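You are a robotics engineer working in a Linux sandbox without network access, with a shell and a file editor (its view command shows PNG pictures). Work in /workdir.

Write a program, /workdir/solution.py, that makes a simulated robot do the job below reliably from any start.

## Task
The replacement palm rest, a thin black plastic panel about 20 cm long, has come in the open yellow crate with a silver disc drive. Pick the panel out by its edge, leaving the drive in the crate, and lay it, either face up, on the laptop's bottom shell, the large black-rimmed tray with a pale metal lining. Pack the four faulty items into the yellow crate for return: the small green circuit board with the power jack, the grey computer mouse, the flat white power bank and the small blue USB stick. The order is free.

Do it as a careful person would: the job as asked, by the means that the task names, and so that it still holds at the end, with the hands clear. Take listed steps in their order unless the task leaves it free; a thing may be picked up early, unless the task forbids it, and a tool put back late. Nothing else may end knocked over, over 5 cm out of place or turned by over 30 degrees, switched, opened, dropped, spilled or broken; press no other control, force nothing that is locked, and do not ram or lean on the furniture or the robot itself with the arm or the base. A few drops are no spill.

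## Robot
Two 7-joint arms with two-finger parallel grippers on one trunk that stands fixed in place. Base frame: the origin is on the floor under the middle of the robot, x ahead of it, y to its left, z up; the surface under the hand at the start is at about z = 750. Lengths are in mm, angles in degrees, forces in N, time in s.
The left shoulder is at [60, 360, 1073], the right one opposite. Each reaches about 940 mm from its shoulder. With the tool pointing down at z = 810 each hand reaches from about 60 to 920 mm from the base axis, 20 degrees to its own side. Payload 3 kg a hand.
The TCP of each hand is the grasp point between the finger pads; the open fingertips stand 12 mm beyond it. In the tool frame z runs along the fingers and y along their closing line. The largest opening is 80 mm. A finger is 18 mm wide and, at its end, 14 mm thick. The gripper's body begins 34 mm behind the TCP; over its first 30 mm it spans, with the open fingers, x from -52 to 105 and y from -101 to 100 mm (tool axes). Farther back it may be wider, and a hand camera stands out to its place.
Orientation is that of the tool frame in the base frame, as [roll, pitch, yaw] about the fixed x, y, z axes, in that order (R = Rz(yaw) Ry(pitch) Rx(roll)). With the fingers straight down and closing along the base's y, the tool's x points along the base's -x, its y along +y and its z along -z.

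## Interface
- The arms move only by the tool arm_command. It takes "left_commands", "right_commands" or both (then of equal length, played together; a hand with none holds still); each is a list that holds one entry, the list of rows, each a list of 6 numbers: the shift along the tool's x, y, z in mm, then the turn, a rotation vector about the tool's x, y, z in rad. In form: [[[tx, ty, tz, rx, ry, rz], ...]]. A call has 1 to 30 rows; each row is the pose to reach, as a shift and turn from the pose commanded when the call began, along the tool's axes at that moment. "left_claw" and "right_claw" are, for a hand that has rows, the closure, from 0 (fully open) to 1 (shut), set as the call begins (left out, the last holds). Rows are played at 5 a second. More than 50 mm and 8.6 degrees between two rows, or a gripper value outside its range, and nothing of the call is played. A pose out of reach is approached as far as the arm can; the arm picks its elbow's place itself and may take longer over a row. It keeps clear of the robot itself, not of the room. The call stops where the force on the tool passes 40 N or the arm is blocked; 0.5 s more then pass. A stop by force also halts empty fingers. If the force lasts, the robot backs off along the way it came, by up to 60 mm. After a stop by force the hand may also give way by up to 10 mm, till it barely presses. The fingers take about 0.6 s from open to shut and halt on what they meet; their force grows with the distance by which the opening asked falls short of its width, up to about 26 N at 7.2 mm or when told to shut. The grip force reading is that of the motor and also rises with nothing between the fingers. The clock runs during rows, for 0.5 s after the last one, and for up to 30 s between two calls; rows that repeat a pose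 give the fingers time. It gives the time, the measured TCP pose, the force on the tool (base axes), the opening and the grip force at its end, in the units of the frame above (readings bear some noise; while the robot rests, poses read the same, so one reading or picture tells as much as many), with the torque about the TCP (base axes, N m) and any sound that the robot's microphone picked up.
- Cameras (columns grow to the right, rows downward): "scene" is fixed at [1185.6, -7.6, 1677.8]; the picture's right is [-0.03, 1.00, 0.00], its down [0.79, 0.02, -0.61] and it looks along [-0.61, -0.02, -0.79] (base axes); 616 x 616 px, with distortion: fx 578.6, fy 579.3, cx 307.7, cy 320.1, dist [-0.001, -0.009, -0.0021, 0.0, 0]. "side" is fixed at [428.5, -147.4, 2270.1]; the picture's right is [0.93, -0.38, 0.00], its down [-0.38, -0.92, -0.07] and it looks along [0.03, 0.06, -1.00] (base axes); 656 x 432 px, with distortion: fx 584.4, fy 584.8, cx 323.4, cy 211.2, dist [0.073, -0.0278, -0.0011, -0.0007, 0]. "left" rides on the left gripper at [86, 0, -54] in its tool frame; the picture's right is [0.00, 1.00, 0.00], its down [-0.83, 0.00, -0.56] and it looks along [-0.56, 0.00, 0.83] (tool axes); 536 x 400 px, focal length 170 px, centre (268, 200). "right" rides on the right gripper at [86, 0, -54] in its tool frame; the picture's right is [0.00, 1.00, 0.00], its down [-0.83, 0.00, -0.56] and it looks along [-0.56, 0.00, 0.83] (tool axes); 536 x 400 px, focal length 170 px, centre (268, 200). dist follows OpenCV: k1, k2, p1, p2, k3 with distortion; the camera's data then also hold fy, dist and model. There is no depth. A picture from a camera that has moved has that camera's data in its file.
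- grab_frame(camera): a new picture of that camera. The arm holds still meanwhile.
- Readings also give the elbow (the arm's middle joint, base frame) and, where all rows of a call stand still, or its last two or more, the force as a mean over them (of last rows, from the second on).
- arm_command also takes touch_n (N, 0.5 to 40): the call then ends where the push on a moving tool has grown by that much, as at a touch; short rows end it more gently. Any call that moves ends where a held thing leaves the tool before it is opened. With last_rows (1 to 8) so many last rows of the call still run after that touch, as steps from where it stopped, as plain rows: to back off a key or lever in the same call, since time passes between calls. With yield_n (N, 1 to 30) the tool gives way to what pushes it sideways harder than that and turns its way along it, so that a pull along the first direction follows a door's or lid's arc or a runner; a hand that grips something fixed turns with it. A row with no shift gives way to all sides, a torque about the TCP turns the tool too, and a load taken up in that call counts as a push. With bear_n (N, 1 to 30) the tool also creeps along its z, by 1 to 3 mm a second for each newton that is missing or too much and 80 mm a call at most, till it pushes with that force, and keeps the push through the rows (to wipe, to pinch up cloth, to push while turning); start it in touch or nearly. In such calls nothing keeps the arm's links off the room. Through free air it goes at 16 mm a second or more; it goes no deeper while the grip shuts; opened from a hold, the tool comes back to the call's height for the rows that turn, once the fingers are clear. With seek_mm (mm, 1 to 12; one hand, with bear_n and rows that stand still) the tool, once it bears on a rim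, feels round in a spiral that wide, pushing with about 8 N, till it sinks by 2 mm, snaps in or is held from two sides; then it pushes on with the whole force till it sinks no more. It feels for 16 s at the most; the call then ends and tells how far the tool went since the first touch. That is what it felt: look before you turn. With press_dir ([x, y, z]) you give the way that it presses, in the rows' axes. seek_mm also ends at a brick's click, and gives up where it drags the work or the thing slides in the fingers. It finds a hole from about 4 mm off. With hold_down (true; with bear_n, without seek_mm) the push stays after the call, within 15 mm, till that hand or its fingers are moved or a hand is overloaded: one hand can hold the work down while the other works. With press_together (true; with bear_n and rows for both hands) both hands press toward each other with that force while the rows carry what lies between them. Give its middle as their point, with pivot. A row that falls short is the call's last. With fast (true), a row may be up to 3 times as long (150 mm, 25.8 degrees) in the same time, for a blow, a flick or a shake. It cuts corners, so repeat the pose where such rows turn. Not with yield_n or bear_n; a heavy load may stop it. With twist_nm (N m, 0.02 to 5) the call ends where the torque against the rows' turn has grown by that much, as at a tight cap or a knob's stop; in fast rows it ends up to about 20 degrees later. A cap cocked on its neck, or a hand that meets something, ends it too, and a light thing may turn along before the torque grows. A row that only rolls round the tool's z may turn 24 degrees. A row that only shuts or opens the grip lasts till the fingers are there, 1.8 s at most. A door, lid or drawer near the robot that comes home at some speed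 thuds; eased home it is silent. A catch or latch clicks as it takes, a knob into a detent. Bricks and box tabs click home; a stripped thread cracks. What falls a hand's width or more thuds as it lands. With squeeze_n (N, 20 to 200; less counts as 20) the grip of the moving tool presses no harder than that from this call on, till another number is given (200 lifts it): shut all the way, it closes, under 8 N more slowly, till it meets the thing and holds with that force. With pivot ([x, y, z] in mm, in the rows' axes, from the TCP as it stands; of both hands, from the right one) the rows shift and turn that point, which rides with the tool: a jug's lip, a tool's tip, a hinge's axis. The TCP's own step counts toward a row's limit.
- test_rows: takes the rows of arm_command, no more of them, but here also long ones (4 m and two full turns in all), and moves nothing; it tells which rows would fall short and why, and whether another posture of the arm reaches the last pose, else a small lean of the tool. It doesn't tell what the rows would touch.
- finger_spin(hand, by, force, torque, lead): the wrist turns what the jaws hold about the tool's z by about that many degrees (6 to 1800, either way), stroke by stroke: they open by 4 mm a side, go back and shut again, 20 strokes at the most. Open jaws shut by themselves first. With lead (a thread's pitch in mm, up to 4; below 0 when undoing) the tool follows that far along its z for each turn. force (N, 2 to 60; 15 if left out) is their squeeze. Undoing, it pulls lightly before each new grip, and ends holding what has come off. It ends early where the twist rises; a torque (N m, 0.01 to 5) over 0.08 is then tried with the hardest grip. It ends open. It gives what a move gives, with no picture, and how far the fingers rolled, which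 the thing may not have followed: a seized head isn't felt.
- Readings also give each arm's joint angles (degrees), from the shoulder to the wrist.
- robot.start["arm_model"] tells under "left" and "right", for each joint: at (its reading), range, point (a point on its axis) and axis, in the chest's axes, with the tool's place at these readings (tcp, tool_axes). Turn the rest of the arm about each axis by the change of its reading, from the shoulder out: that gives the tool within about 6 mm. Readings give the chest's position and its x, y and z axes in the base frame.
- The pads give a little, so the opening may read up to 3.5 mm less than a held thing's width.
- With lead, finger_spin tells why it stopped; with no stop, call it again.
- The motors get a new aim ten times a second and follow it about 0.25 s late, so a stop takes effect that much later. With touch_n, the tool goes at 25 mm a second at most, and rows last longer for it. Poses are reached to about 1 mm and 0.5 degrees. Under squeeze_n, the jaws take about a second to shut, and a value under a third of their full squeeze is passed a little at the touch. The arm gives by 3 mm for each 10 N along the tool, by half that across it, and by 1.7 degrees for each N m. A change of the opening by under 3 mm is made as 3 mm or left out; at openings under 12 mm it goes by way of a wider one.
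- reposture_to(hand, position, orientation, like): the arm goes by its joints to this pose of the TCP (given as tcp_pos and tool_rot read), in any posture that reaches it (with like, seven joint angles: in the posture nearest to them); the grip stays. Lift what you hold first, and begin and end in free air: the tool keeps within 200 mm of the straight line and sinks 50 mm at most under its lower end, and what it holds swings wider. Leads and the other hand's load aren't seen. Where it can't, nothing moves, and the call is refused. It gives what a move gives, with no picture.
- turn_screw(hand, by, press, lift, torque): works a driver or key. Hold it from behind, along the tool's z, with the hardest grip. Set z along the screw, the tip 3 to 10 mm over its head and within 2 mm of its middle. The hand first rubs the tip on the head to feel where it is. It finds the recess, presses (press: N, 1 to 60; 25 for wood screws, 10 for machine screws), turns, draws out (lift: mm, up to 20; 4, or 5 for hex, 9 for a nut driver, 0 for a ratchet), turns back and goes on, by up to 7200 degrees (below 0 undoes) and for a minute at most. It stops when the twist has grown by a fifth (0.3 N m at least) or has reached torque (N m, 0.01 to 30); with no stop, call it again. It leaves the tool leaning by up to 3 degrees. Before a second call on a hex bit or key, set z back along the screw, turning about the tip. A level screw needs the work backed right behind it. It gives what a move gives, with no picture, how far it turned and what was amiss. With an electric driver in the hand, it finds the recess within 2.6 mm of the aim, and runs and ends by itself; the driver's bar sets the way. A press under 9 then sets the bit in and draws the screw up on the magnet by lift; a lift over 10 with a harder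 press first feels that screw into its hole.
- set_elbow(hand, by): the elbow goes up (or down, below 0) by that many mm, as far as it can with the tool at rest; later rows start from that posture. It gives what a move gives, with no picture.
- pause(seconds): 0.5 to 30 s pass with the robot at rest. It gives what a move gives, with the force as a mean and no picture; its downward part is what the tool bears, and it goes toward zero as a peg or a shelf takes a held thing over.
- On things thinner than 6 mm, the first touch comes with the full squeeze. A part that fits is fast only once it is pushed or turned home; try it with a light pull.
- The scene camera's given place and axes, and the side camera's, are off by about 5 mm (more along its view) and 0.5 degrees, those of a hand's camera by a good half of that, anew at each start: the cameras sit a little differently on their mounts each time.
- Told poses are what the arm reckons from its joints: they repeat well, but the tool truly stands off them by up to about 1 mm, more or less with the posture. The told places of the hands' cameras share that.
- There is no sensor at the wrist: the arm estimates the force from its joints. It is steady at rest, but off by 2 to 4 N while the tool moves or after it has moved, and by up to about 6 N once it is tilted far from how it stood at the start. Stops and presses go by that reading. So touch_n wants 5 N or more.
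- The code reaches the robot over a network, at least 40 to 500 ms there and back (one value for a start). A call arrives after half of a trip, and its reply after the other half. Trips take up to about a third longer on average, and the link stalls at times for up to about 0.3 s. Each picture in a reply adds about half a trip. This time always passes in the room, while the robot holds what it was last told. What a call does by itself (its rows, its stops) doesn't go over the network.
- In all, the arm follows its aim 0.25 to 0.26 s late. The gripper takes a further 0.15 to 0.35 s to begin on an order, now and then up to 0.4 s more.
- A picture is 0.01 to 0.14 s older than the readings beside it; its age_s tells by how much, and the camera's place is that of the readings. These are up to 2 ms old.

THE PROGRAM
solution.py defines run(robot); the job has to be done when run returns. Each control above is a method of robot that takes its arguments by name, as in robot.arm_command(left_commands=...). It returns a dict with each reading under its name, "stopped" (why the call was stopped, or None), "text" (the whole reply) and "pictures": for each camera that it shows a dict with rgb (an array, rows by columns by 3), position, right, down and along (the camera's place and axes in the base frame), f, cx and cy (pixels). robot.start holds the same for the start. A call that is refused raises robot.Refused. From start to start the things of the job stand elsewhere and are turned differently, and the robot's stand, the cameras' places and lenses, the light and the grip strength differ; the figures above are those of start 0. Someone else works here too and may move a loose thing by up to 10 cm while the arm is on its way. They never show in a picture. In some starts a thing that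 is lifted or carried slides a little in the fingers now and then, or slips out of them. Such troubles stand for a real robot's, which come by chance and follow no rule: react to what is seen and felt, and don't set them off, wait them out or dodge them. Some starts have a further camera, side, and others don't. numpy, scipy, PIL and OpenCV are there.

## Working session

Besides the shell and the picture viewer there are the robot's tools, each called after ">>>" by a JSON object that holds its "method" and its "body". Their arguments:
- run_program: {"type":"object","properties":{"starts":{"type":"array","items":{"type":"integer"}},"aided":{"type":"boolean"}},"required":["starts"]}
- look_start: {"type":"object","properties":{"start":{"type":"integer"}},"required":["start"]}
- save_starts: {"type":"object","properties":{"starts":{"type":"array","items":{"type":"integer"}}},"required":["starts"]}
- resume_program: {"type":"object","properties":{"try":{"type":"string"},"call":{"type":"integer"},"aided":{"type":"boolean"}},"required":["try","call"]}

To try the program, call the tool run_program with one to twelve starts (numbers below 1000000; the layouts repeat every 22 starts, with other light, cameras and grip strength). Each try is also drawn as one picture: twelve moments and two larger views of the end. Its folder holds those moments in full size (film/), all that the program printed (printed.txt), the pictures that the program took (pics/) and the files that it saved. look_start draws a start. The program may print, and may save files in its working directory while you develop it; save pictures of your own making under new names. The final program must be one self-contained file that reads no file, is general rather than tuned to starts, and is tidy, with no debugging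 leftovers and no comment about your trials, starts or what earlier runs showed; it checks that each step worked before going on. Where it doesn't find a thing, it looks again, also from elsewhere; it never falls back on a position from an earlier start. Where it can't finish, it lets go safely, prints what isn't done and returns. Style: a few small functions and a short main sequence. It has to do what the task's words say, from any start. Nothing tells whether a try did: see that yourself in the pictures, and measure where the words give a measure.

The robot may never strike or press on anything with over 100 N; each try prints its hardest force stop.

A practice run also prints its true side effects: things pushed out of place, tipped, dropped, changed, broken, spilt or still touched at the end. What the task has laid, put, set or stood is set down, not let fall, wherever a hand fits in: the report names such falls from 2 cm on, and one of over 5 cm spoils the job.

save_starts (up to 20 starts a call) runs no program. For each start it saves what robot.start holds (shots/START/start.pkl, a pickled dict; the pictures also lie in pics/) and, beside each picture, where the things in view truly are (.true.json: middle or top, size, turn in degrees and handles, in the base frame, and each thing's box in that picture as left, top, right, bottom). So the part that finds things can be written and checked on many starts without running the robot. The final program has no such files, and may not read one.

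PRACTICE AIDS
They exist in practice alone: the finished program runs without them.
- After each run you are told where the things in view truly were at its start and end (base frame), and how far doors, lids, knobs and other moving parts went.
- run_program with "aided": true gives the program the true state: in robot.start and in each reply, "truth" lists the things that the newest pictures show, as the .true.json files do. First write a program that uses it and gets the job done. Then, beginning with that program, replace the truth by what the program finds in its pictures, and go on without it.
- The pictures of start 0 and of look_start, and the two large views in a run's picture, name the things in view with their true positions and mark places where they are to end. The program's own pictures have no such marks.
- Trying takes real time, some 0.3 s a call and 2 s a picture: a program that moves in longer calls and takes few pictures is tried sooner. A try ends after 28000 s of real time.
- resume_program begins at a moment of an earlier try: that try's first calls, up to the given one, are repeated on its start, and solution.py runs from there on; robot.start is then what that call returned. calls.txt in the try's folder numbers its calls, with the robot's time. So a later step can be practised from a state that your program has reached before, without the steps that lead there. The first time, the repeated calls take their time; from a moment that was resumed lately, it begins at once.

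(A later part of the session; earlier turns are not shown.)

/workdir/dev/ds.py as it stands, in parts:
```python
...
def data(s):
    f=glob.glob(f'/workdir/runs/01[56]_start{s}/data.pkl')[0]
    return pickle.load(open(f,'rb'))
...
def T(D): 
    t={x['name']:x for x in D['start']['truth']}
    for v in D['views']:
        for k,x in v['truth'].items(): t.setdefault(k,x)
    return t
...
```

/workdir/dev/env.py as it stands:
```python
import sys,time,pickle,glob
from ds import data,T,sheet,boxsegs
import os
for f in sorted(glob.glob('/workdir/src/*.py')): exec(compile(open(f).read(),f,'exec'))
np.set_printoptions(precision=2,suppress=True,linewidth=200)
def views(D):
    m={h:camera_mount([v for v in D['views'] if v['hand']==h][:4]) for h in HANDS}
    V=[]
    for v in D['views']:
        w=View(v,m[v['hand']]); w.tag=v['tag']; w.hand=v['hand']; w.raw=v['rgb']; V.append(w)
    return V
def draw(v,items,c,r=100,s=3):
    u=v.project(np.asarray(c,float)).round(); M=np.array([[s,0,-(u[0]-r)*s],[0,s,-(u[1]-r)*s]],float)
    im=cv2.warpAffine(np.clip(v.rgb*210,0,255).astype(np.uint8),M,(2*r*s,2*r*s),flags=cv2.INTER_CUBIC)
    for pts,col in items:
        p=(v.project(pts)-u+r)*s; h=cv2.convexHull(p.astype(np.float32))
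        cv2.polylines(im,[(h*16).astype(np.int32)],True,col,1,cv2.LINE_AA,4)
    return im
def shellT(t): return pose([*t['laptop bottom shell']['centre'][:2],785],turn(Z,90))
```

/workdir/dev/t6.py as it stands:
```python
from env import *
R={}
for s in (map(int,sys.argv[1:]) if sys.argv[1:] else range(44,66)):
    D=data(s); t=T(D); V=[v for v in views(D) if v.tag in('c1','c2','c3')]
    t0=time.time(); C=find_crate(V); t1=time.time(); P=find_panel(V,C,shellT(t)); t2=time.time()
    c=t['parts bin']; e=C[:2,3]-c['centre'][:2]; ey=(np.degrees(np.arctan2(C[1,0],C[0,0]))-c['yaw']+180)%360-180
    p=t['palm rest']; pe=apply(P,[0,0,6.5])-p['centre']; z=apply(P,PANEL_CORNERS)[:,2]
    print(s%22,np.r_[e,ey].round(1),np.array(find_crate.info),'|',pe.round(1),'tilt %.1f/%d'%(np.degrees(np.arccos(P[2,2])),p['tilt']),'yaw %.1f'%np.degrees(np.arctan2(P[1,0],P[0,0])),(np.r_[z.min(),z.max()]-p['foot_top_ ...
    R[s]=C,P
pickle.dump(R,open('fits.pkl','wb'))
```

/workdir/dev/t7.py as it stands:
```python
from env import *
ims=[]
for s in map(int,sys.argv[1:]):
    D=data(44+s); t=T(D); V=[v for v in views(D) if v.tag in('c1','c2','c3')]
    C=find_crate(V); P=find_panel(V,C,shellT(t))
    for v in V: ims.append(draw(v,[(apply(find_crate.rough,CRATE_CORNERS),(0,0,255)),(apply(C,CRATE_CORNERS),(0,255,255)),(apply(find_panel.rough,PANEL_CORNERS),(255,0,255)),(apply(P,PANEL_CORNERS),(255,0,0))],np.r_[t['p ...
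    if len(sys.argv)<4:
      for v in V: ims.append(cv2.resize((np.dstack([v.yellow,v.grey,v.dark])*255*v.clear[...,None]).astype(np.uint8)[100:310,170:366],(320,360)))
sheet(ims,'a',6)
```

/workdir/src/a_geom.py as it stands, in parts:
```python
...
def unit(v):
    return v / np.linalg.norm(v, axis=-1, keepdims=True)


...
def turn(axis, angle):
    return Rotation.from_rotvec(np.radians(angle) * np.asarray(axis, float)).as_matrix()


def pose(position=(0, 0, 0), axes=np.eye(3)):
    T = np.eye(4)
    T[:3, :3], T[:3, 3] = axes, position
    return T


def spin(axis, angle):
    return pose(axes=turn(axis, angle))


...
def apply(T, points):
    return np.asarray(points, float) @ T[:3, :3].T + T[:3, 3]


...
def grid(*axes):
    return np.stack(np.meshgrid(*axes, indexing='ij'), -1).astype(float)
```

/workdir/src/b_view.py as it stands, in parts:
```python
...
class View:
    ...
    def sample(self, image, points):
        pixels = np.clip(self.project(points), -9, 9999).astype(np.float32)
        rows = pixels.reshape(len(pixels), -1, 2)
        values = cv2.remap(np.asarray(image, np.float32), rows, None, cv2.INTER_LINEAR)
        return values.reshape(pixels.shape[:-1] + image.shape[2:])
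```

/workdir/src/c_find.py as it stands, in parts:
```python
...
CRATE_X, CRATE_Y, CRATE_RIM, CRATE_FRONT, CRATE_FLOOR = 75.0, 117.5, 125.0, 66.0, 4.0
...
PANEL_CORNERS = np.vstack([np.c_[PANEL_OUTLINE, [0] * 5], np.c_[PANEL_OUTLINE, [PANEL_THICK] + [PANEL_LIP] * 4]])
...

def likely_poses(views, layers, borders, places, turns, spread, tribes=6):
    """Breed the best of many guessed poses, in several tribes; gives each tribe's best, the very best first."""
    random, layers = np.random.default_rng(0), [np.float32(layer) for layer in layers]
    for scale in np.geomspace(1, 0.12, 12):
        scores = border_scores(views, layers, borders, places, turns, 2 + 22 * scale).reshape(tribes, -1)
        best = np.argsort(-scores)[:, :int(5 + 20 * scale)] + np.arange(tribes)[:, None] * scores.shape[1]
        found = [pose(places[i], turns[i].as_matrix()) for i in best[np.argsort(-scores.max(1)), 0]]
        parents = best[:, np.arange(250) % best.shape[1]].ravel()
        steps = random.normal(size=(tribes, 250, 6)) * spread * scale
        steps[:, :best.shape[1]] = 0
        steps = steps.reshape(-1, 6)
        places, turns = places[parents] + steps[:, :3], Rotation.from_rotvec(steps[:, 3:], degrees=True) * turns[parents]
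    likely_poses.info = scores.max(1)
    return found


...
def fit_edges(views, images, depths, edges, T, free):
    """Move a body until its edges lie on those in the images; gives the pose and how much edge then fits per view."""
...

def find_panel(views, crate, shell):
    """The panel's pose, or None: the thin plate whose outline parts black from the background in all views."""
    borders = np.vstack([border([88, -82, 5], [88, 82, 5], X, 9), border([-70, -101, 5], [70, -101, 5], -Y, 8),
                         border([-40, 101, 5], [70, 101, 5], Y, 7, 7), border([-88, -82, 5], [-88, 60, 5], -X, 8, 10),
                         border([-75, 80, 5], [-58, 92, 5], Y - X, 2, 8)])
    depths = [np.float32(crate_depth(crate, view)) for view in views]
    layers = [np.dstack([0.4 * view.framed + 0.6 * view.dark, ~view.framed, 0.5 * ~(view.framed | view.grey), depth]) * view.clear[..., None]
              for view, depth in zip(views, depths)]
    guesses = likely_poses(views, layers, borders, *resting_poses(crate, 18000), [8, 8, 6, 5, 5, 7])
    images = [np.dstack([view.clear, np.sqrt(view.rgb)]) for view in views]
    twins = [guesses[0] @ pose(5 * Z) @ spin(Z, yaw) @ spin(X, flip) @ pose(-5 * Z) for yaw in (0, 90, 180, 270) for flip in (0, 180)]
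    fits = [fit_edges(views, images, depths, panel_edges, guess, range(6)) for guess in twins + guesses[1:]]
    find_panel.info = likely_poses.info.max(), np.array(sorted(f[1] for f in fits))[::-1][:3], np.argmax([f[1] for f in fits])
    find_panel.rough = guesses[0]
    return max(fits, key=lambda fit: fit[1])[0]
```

```bash
cd /workdir && python - <<'E'
s=open('src/c_find.py').read()
a=s.index('    twins = [guesses[0]'); b=s.index('    find_panel.info')
s=s[:a]+'''    fits = [fit_edges(views, images, depths, panel_edges, guess, range(6)) for guess in guesses]
    for _ in range(2):
        best = max(fits, key=lambda fit: fit[1])[0]
        twins = np.array([best @ pose(5 * Z) @ spin(Z, yaw) @ spin(X, flip) @ pose(-5 * Z) for yaw in (0, 90, 180, 270) for flip in (0, 180)])
        bred = likely_poses(views, layers, borders, twins[:, :3, 3], Rotation.from_matrix(twins[:, :3, :3]), [6, 6, 6, 3, 3, 3], 8, 0.5)
        fits += [fit_edges(views, images, depths, panel_edges, guess, range(6)) for guess in [*twins, *bred]]
'''+s[b:]
s=s.replace("spread, tribes=6):","spread, tribes=6, start=1.0):").replace("np.geomspace(1, 0.12, 12)","np.geomspace(start, 0.12, int(12 * start))")
open('src/c_find.py','w').write(s)
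E
cd dev; python t6.py 45 54 55 56 59 60 63 47; python t7.py 10 11 12 15 16
```

```text
1 [-0.8  0.   0.6] [ 0.38 27.42 20.06  4.  ] | [-0.3  0.1 -1.3] tilt 48.9/48 yaw 10.1 [ 6.  -4.7] 0.56 [45.21 44.26 37.28] 22 0.8 1.6
10 [-2.   0.6 -0.7] [ 0.42 36.84 23.25  4.  ] | [ 0.9  0.1 -4. ] tilt 84.8/84 yaw 20.7 [-4.3 -3.9] 0.23 [21.23 21.2  21.19] 32 0.7 1.6
11 [-0.7  0.3 -0.2] [ 0.3  28.19 18.58  2.  ] | [-1.   2.1 -0.3] tilt 55.4/54 yaw 1.1 [-1.   0.2] 0.42 [53.02 52.93 52.9 ] 22 0.8 1.7
12 [-1.7  1.  -0.1] [ 0.36 31.3  19.88  2.  ] | [-1.4  3.3 -0.6] tilt 62.9/62 yaw 4.8 [-1.1 -0.1] 0.34 [37.57 36.32 35.11] 30 0.8 1.6
15 [2.1 0.7 0. ] [ 0.39 34.06 19.98  0.  ] | [-8.2  4.2 -7.7] tilt 59.8/63 yaw 89.3 [-17.2   0.5] 0.43 [28.8  28.44 28.35] 8 0.7 1.6
16 [ 1.3  0.6 -0.3] [ 0.37 32.3  15.8   4.  ] | [ 2.1  0.9 -2.9] tilt 64.1/63 yaw 13.0 [-3.4 -1.5] 0.54 [32.21 32.13 30.17] 6 0.7 1.6
19 [-0.4 -0.3 -0.1] [ 0.32 27.95 14.    4.  ] | [0.1 0.1 0.5] tilt 68.3/67 yaw -9.3 [-0.2  0.3] 0.50 [34.52 34.49 31.13] 22 0.8 1.7
3 [-0.9  0.6  0.3] [ 0.29 27.77 19.81  4.  ] | [-1.9  1.6 -1.5] tilt 1.1/0 yaw 0.1 [-4.1 -2. ] 0.75 [53.69 53.65 53.64] 1 0.7 1.7
```

View /workdir/v/a.png

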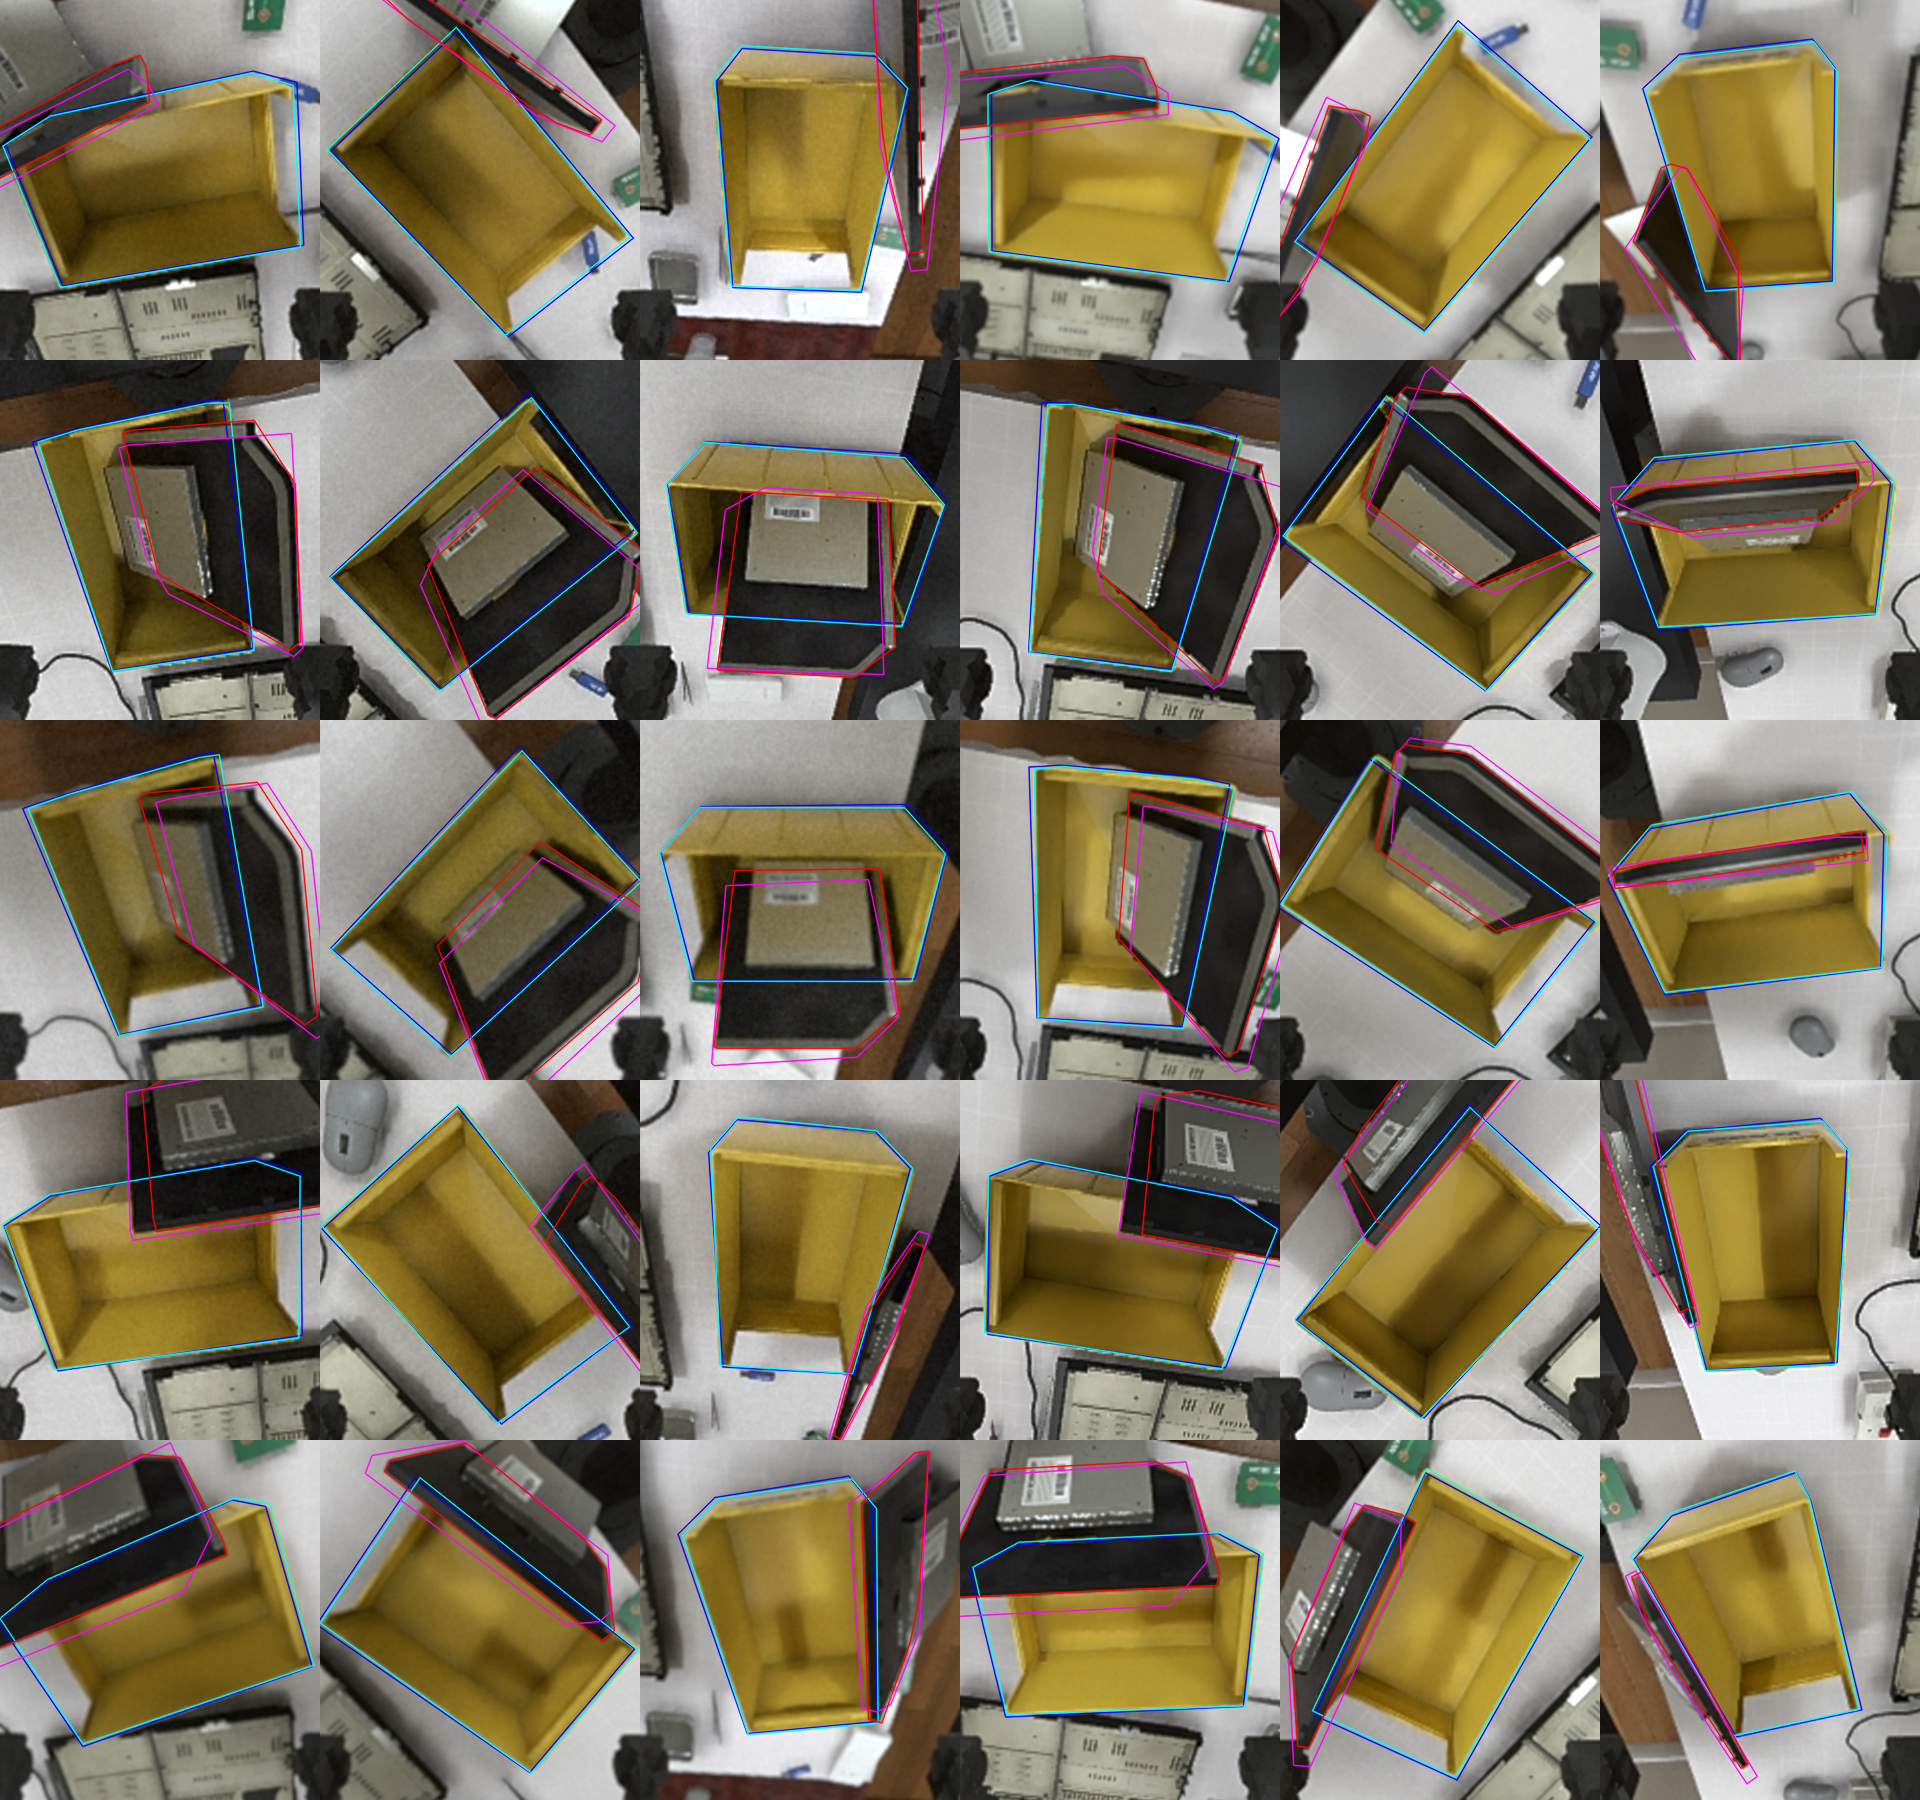

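```bash
cd /workdir && python - <<'E'
s=open('src/c_find.py').read()
s=s.replace("""        best = max(fits, key=lambda fit: fit[1])[0]
""","""        best = max(fits, key=merit)[0]
""").replace("""    find_panel.rough = guesses[0]
    return max(fits, key=lambda fit: fit[1])[0]
""","""    find_panel.rough = guesses[0]
    panel = max(fits, key=merit)[0]
    middle = apply(panel, 4.5 * Z)
    if abs(panel[2, 2]) > 0.996 and abs(middle[2] - TABLE - CRATE_RIM - 4.5) < 7:
        level = Rotation.align_vectors([np.sign(panel[2, 2]) * Z], [panel[:3, 2]])[0].as_matrix() @ panel[:3, :3]
        panel = pose([*middle[:2], TABLE + CRATE_RIM + 4.5], level) @ pose(-4.5 * Z)
    return panel
""").replace("""    fits = [fit_edges(views, images, depths, panel_edges, guess, range(6)) for guess in guesses]
""","""
    def merit(fit):
        lowest = apply(fit[0], PANEL_CORNERS)[:, 2].min() - TABLE
        return fit[1] - 0.7 * np.clip(min(abs(lowest - 2), abs(lowest - CRATE_RIM)) - 5, 0, 15)

    fits = [fit_edges(views, images, depths, panel_edges, guess, range(6)) for guess in guesses]
""").replace("def find_panel(views, crate, shell)","def find_panel(views, crate)")
open('src/c_find.py','w').write(s)
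E
sed -i 's/find_panel(V,C,shellT(t))/find_panel(V,C)/' dev/t6.py dev/t7.py
cat > src/d_flat.py <<'E'

# ---------------------------------------------------------------- finding flat things

@dataclass(frozen=True)
class Shape:
    """A thing as seen from above: a rounded rectangle (x along its length) at some level, and its colour."""
    name: str
    length: float
    width: float
    height: float
    radius: float
    level: float
    colour: object


STICK = Shape('USB stick', 46, 18, 9, 3, 8, lambda v: (abs(v.hue - 222) < 20) & (v.sat > 0.18))
BOARD = Shape('circuit board', 60, 40, 15, 2, 11, lambda v: (abs(v.hue - 145) < 35) & (v.sat > 0.18))
BANK = Shape('power bank', 140, 68, 16, 9, 12, lambda v: (v.sat < 0.07) * np.clip(v.light * 4 - 2.2, 0, 1))
MOUSE = Shape('mouse', 110, 60, 38, 28, 16, lambda v: (abs(v.hue - 205) < 40) & (abs(v.sat - 0.08) < 0.06) & (abs(v.light - 0.6) < 0.3))
SHELL = Shape('shell', 335, 235, 19, 4, 33, lambda v: (v.sat < 0.25) & (v.light < 0.9) & (v.dark | (abs(v.hue - 65) < 30) & (v.sat > 0.05)))
DRIVE = Shape('drive', 128, 126, 13, 1, 13, lambda v: ~v.dark & ~v.yellow)
ITEMS = (STICK, BOARD, BANK, MOUSE)


def plane_maps(views, shape, cells):
    """On a plane's cells: edge directions (as doubled angles, so that their sign drops out) and the shape's colour."""
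    sums, weight, size = 0, 1e-3, np.linalg.norm(cells[1, 0] - cells[0, 0])
    for view in views:
        rgb = cv2.GaussianBlur(view.sample(np.sqrt(view.rgb), cells), None, max(1.5 / size, 0.6))
        down, across = np.gradient(rgb, size, axis=(0, 1))
        doubled = np.dstack([(down ** 2 - across ** 2).sum(2), 2 * (down * across).sum(2)])
        power = (down ** 2 + across ** 2).sum(2)
        clear = cv2.erode(view.sample(view.clear, cells), np.ones((5, 5)))
        rays = cells - view.eye
        trust = clear * (abs(unit(rays) @ unit(np.cross(cells[1, 0] - cells[0, 0], cells[0, 1] - cells[0, 0]))) * 400 / np.linalg.norm(rays, axis=2)) ** 3
        faint = 0.002 if shape is BANK else 0.012
        sums = sums + trust[..., None] * np.dstack([doubled / (power + faint ** 2)[..., None], view.sample(shape.colour(view), cells)])
        weight = weight + trust
    return np.float32(sums / weight[..., None])


def templates(shape, angle, size):
    """The shape, turned by angle, on cells of the given size: its outline's doubled normals, and its area."""
    half = int(np.hypot(shape.length, shape.width) / 2 / size) + 3
    local = size * grid(*[np.arange(-half, half + 1)] * 2) @ turn(Z, angle)[:2, :2]
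    beyond = abs(local) - [shape.length / 2 - shape.radius, shape.width / 2 - shape.radius]
    distance = np.linalg.norm(beyond.clip(0), axis=2) + beyond.max(2).clip(None, 0) - shape.radius
    down, across = np.gradient(distance, size)
    line, area = np.exp(-0.5 * (distance / max(0.6 * size, 1.2)) ** 2), distance < -2
    return np.float32(np.dstack([down ** 2 - across ** 2, 2 * down * across]) * (line / line.sum())[..., None]), np.float32(area / area.sum())


def match_shape(views, shape, plane, span, size, angles, allowed=None):
    """The best place for the shape within span of a plane's origin; gives its pose on the plane and a score up to 1."""
    margin = int(np.hypot(shape.length, shape.width) / 2 / size) + 3
    axes = [size * np.arange(-int(half / size) - margin, int(half / size) + margin + 1) for half in span]
    cells = grid(*axes, [0])[:, :, 0]
    maps = plane_maps(views, shape, apply(plane, cells + shape.level * Z))
    cells, best = cells[margin:-margin, margin:-margin], (None, -1)
    mask = 1 if allowed is None else allowed(apply(plane, cells))
    for angle in angles:
        line, area = templates(shape, angle, size)
        edge = cv2.matchTemplate(np.ascontiguousarray(maps[..., :2]), line, cv2.TM_CCORR)
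        score = mask * edge.clip(0) * cv2.matchTemplate(np.ascontiguousarray(maps[..., 2]), area, cv2.TM_CCORR).clip(0, 0.8) / 0.8
        if score.max() > best[1]:
            best = plane @ pose(cells[np.unravel_index(score.argmax(), score.shape)], turn(Z, angle)), score.max()
    return best


def find_shape(views, shape, plane, span, allowed=None, angles=range(0, 180, 5)):
    rough, _ = match_shape(views, shape, plane, span, 2.0 if shape.length < 100 else 3.0, angles, allowed)
    return match_shape(views, shape, rough, (8, 8), 1.0, np.arange(-5, 5.1, 1))

E
cat > dev/t9.py <<'E'
from env import *
N={STICK:'usb stick',BOARD:'power jack board',BANK:'power bank',MOUSE:'computer mouse',SHELL:'laptop bottom shell'}
def err(P,o,sh):
    y=np.degrees(np.arctan2(P[1,0],P[0,0]))-o['yaw']-(90 if sh in(BANK,MOUSE) else 0)
    e=(P[:3,3]-o['centre'])@P[:3,:3]
    return '%4.0f%4.0f%4.0f'%(e[0],e[1],(y+90)%180-90)
for s in (map(int,sys.argv[1:]) if sys.argv[1:] else range(44,66)):
    D=data(s); t=T(D); V=views(D); o=[]; t0=time.time()
    for sh,n in N.items():
        W=[v for v in V if v.tag in('over','c1','c2')]
        if sh is SHELL: P,sc=find_shape([v for v in V if v.tag=='shell'],sh,pose([780,0,750]),(200,200),None,range(60,121,3)); o.append('%s %.2f'%(err(P,t[n],sh),sc)); continue
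        P,sc=find_shape(W,sh,pose([480,0,750]),(300,680))
        _,s2=match_shape(W,sh,pose([480,0,750]),(300,680),2.0 if sh.length<100 else 3.0,range(0,180,5),lambda c:np.linalg.norm(c[...,:2]-t[n]['centre'][:2],axis=2)>50)
        Q,s3=find_shape([v for v in V if v.tag==n],sh,pose([*t[n]['centre'][:2],750]),(130,130))
        o.append('%s %.2f/%.2f %s %.2f'%('ok' if np.linalg.norm(P[:2,3]-t[n]['centre'][:2])<12 else 'XX',sc,s2,err(Q,t[n],sh),s3))
    print('%2d'%(s%22),' | '.join(o),'%.0f'%(time.time()-t0),flush=True)
E
cd dev; python t6.py > t6.txt & cd /workdir/dev; python t9.py; wait; sed -n '11,13p;16,17p' t6.txt
```

```text
 0 ok 0.69/0.00   -7   0   0 0.82 | ok 0.70/0.03    0   0   0 0.93 | ok 0.76/0.44   -4   1   0 0.82 | ok 0.64/0.10   -3  -4   1 0.78 |   -9  -5  -0 0.67 8
 1 ok 0.72/0.00    8  -2   1 0.82 | ok 0.81/0.03    2  -1   0 0.86 | ok 0.91/0.55    2   0   0 0.89 | ok 0.58/0.13   -2  -0  -1 0.80 |   -9  -0  -0 0.68 8
 2 ok 0.60/0.00    6  -2   1 0.86 | ok 0.71/0.01   -2   0   0 0.95 | ok 0.96/0.44    0  -1   0 0.97 | ok 0.41/0.05    2  -1  -4 0.57 |   -8  -5  -0 0.66 8
 3 ok 0.71/0.00    6   1   1 0.81 | ok 0.57/0.01   -2  -1   0 0.89 | ok 0.89/0.64   -1   2   1 0.87 | ok 0.62/0.07    2   2  -3 0.69 |   -8  -1  -0 0.74 8
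 4 ok 0.73/0.00   -6  -0  -1 0.83 | ok 0.78/0.01   -1  -1   0 0.94 | ok 0.97/0.46    2  -1  -1 0.96 | ok 0.45/0.13   -1  -3   1 0.66 |   -5  -4  -0 0.70 8
 5 ok 0.67/0.00   -5   1  -0 0.84 | ok 0.51/0.03   -1   0   1 0.90 | ok 0.86/0.46   -0  -1   0 0.88 | ok 0.60/0.09   -1   1  -5 0.69 |   -6  -2  -0 0.73 8
 6 ok 0.64/0.00   -8  -1  -1 0.85 | ok 0.87/0.01    2  -1   0 0.94 | ok 0.97/0.44    0  -2   0 0.97 | ok 0.60/0.06   -1  -1   2 0.75 |   -5  -2  -0 0.72 8
 7 ok 0.72/0.41   -7   1  -1 0.80 | ok 0.88/0.01    0   0   0 0.93 | ok 0.99/0.50    1   0   0 0.99 | ok 0.69/0.09    0   0  -3 0.79 |   -7  -3  -0 0.68 8
 8 ok 0.08/0.00    9  -1   0 0.84 | ok 0.83/0.01    3  -1   0 0.92 | ok 0.96/0.50    2   1   0 0.95 | ok 0.57/0.08   -1   0   0 0.76 |   -5  -1  -0 0.70 8
 9 ok 0.58/0.00   -8   2   0 0.79 | ok 0.82/0.01    1   2   0 0.91 | ok 0.97/0.49   -1   2   0 1.00 | ok 0.60/0.06   -1  -1   2 0.74 |   -5  -2  -0 0.73 8
10 ok 0.53/0.00   -7   2  -1 0.71 | ok 0.79/0.01    2   0   0 0.91 | ok 0.85/0.58   -2   0   0 0.86 | ok 0.72/0.11   -2   0   0 0.81 |   -4  -1  -0 0.70 8
11 ok 0.71/0.00    9  -0   2 0.81 | ok 0.79/0.01    1   2   0 0.90 | ok 0.81/0.41    0   2   0 0.88 | ok 0.54/0.06    1  -1  -1 0.68 |   -6  -3  -0 0.68 8
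12 ok 0.73/0.00   -4   0  -1 0.86 | ok 0.73/0.01    2  -1   1 0.93 | ok 0.82/0.56    2   1   0 0.90 | ok 0.66/0.09    1  -1  -2 0.75 |   -3  -4  -0 0.69 8
13 ok 0.72/0.00   -6   2   0 0.83 | ok 0.86/0.01   -2  -1  -1 0.89 | ok 0.81/0.44   -1   2   0 0.78 | ok 0.65/0.05    0   1   0 0.82 |   -4  -3  -0 0.69 8
14 ok 0.69/0.00   -7   0  -0 0.82 | ok 0.88/0.01   -1   0   0 0.93 | ok 0.98/0.42   -1  -0   0 1.00 | ok 0.65/0.11   -0  -1   3 0.71 |   -5  -1  -0 0.70 8
15 ok 0.65/0.00    5  -1   1 0.82 | ok 0.87/0.01   -2  -3  -1 0.93 | ok 0.99/0.49    3  -1   0 1.00 | ok 0.50/0.05    1  -1  -1 0.78 |   -5  -5  -0 0.68 8
16 ok 0.74/0.00   -7   0  -1 0.79 | ok 0.73/0.03    0  -1   1 0.93 | ok 0.91/0.44    0   1   0 0.84 | ok 0.53/0.05   -1  -1  -1 0.73 |   -3  -3  -0 0.71 8
17 ok 0.76/0.00   -9   2   0 0.80 | ok 0.80/0.01    2  -1   0 0.93 | ok 0.98/0.43    1   2  -0 0.99 | ok 0.65/0.11    2   1  -3 0.78 |   -4  -0  -0 0.70 8
18 ok 0.71/0.00    5  -1   1 0.81 | ok 0.78/0.02   -1  -2   0 0.94 | ok 0.86/0.51    1  -1   0 0.92 | ok 0.48/0.05    1  -1   0 0.69 |   -4  -5  -0 0.69 8
19 ok 0.75/0.00    9  -0   0 0.85 | ok 0.91/0.02    1  -0   0 0.94 | ok 0.86/0.43    1   0  -1 0.85 | ok 0.59/0.10    1   1   1 0.74 |  -10   1  -0 0.71 8
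20 ok 0.03/0.00 -125-150  40 0.00 | ok 0.87/0.02    0   0   0 0.94 | ok 0.75/0.44    0   1   0 0.80 | ok 0.66/0.07   -1  -2   2 0.71 |   -7  -3  -0 0.70 8
21 ok 0.69/0.00   -7   1  -3 0.78 | ok 0.87/0.01    2  -0   0 0.91 | ok 0.99/0.50    1   1   0 1.00 | ok 0.64/0.06    0   0  -1 0.71 |   -8  -2  -0 0.70 8
10 [-2.   0.6 -0.7] [ 0.42 36.84 23.25  4.  ] | [ 1.   0.  -3.8] tilt 84.9/84 yaw 20.3 [-4.  -3.7] 0.23 [21.23 21.2  21.19] 32 0.7 1.6
11 [-0.7  0.3 -0.2] [ 0.3  28.19 18.58  2.  ] | [-1.   2.1 -0.3] tilt 55.4/54 yaw 1.1 [-1.   0.2] 0.42 [53.02 52.93 52.9 ] 22 0.8 1.8
12 [-1.7  1.  -0.1] [ 0.36 31.3  19.88  2.  ] | [-1.4  3.3 -0.6] tilt 62.9/62 yaw 4.8 [-1.1 -0.1] 0.34 [37.57 36.32 35.11] 30 0.8 1.6
15 [2.1 0.7 0. ] [ 0.39 34.06 19.98  0.  ] | [-3.8 -0.2  1.9] tilt 58.0/63 yaw -0.5 [ 4.8 -2.5] 0.43 [28.8  28.8  28.07] 8 0.8 1.7
16 [ 1.3  0.6 -0.3] [ 0.37 32.3  15.8   4.  ] | [ 2.3  0.8 -2.7] tilt 64.3/63 yaw 13.0 [-3.3 -1.2] 0.54 [32.21 32.13 30.17] 6 0.8 1.7/workdir/dev/t6.py:8: RuntimeWarning: invalid value encountered in arccos
  print(s%22,np.r_[e,ey].round(1),np.array(find_crate.info),'|',pe.round(1),'tilt %.1f/%d'%(np.degrees(np.arccos(P[2,2])),p['tilt']),'yaw %.1f'%np.degrees(np.arctan2(P[1,0],P[0,0])),(np.r_[z.min(),z.max()]-p['foot_top_z']).round(1),'%.2f'%find_panel.info[0],*find_panel.info[1:],'%.1f %.1f'%(t1-t0,t2-t1))
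```

```bash
cd /workdir/dev
python -c "
from ds import *
D=data(44); s=D['start']; m=s['arm_model']['left']
for k,v in m.items(): print(k,v)
print(s['chest position'],s['left_elbow'],s['left_tcp_pos'])
import numpy as np
for s in range(44,66):
    t=T(data(s)); S=np.array(t['laptop bottom shell']['centre'])
    print(s%22,*[(np.array(t[n]['centre'])-S)[:2].astype(int) for n in ('computer mouse','usb stick','power jack board','power bank','parts bin')],t['parts bin']['yaw'],S[:2])
"
```

```text
at [3.68, -2.0, 6.72, 108.22, 0.26, 73.78, 10.34]
range [[-164.0, 164.0], [-99.0, 99.0], [-164.0, 164.0], [6.0, 174.0], [-164.0, 164.0], [-33.0, 179.0], [-209.0, 119.0]]
point [[60.0, 360.0, 0.0], [60.0, 360.0, 0.0], [49.0, 360.7, 315.8], [130.1, 345.8, 318.7], [515.4, 275.3, 290.5], [515.4, 275.3, 290.5], [602.0, 259.5, 183.5]]
axis [[0.0, 0.0, -1.0], [0.0642, 0.9979, 0.0], [0.0348, -0.0022, -0.9994], [0.1804, 0.9836, 0.0041], [-0.9446, 0.1721, 0.2795], [0.1792, 0.9838, -0.0002], [0.0002, 0.0002, 1.0]]
slides [False, False, False, False, False, False, False]
tcp [602.0, 259.5, 83.5]
tool_axes [[-1.0, -0.0003, 0.0002], [-0.0003, 1.0, -0.0002], [-0.0002, -0.0002, -1.0]]
[-0.1, -0.1, 1073.0] [130.0, 345.9, 1392.0] [602.0, 259.5, 1156.4]
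0 [-375 -430] [-270  212] [-439  205] [-277  349] [-307    1] -130.0 [831. -17.]
1 [-403 -491] [-297  238] [-381  275] [-399  362] [-331 -134] -71.0 [731.  33.]
2 [-266 -302] [-217  132] [-405  165] [-297  493] [-337  -95] 118.0 [731. -17.]
3 [-353 -388] [-229  170] [-194   99] [-346  353] [-313 -124] -4.0 [831.  83.]
4 [-356 -271] [-379  260] [-324  159] [-426  500] [-291  -60] -163.0 [731. -17.]
5 [-242 -385] [-351  286] [-436  147] [-356  373] [-325  -87] 35.0 [731. -17.]
6 [-376 -398] [-252  141] [-394  152] [-240  495] [-327  -17] -99.0 [781.  33.]
7 [-344 -505] [-315  288] [-270  206] [-385  538] [-383 -114] -2.0 [681. -17.]
8 [-274 -313] [-411  112] [-344  225] [-263  451] [-331 -103] 43.0 [731. -17.]
9 [-395 -319] [-345  180] [-433  233] [-390  471] [-386  -89] -177.0 [831. -17.]
10 [-362 -387] [-328  237] [-428  200] [-353  360] [-283   69] -178.0 [831. -17.]
11 [-396 -400] [-341  131] [-425  127] [-286  269] [-355 -109] -89.0 [681.  33.]
12 [-292 -439] [-280  196] [-231  123] [-353  327] [-356 -108] 95.0 [781.  33.]
13 [-318 -501] [-247  229] [-426  278] [-289  386] [-351   11] 118.0 [731. -17.]
14 [-401 -397] [-320  171] [-245  260] [-333  516] [-335  -71] 124.0 [781.  33.]
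15 [-289 -327] [-253  153] [-375  337] [-397  511] [-296 -124] 179.0 [731. -67.]
16 [-238 -433] [-317  400] [-442  150] [-421  343] [-291   24] 13.0 [781. -17.]
17 [-374 -316] [-408  197] [-315  216] [-310  531] [-350   10] 26.0 [731. -67.]
18 [-309 -237] [-322  202] [-421  187] [-240  397] [-306  -16] 62.0 [781. -17.]
19 [-301 -465] [-273  186] [-410  233] [-329  386] [-284  -59] -9.0 [881.  33.]
20 [-275 -373] [-264   61] [-342  234] [-374  355] [-376 -103] 2.0 [781. -17.]
21 [-357 -300] [-226  196] [-355  361] [-334  526] [-319  -62] -88.0 [731. -67.]
```

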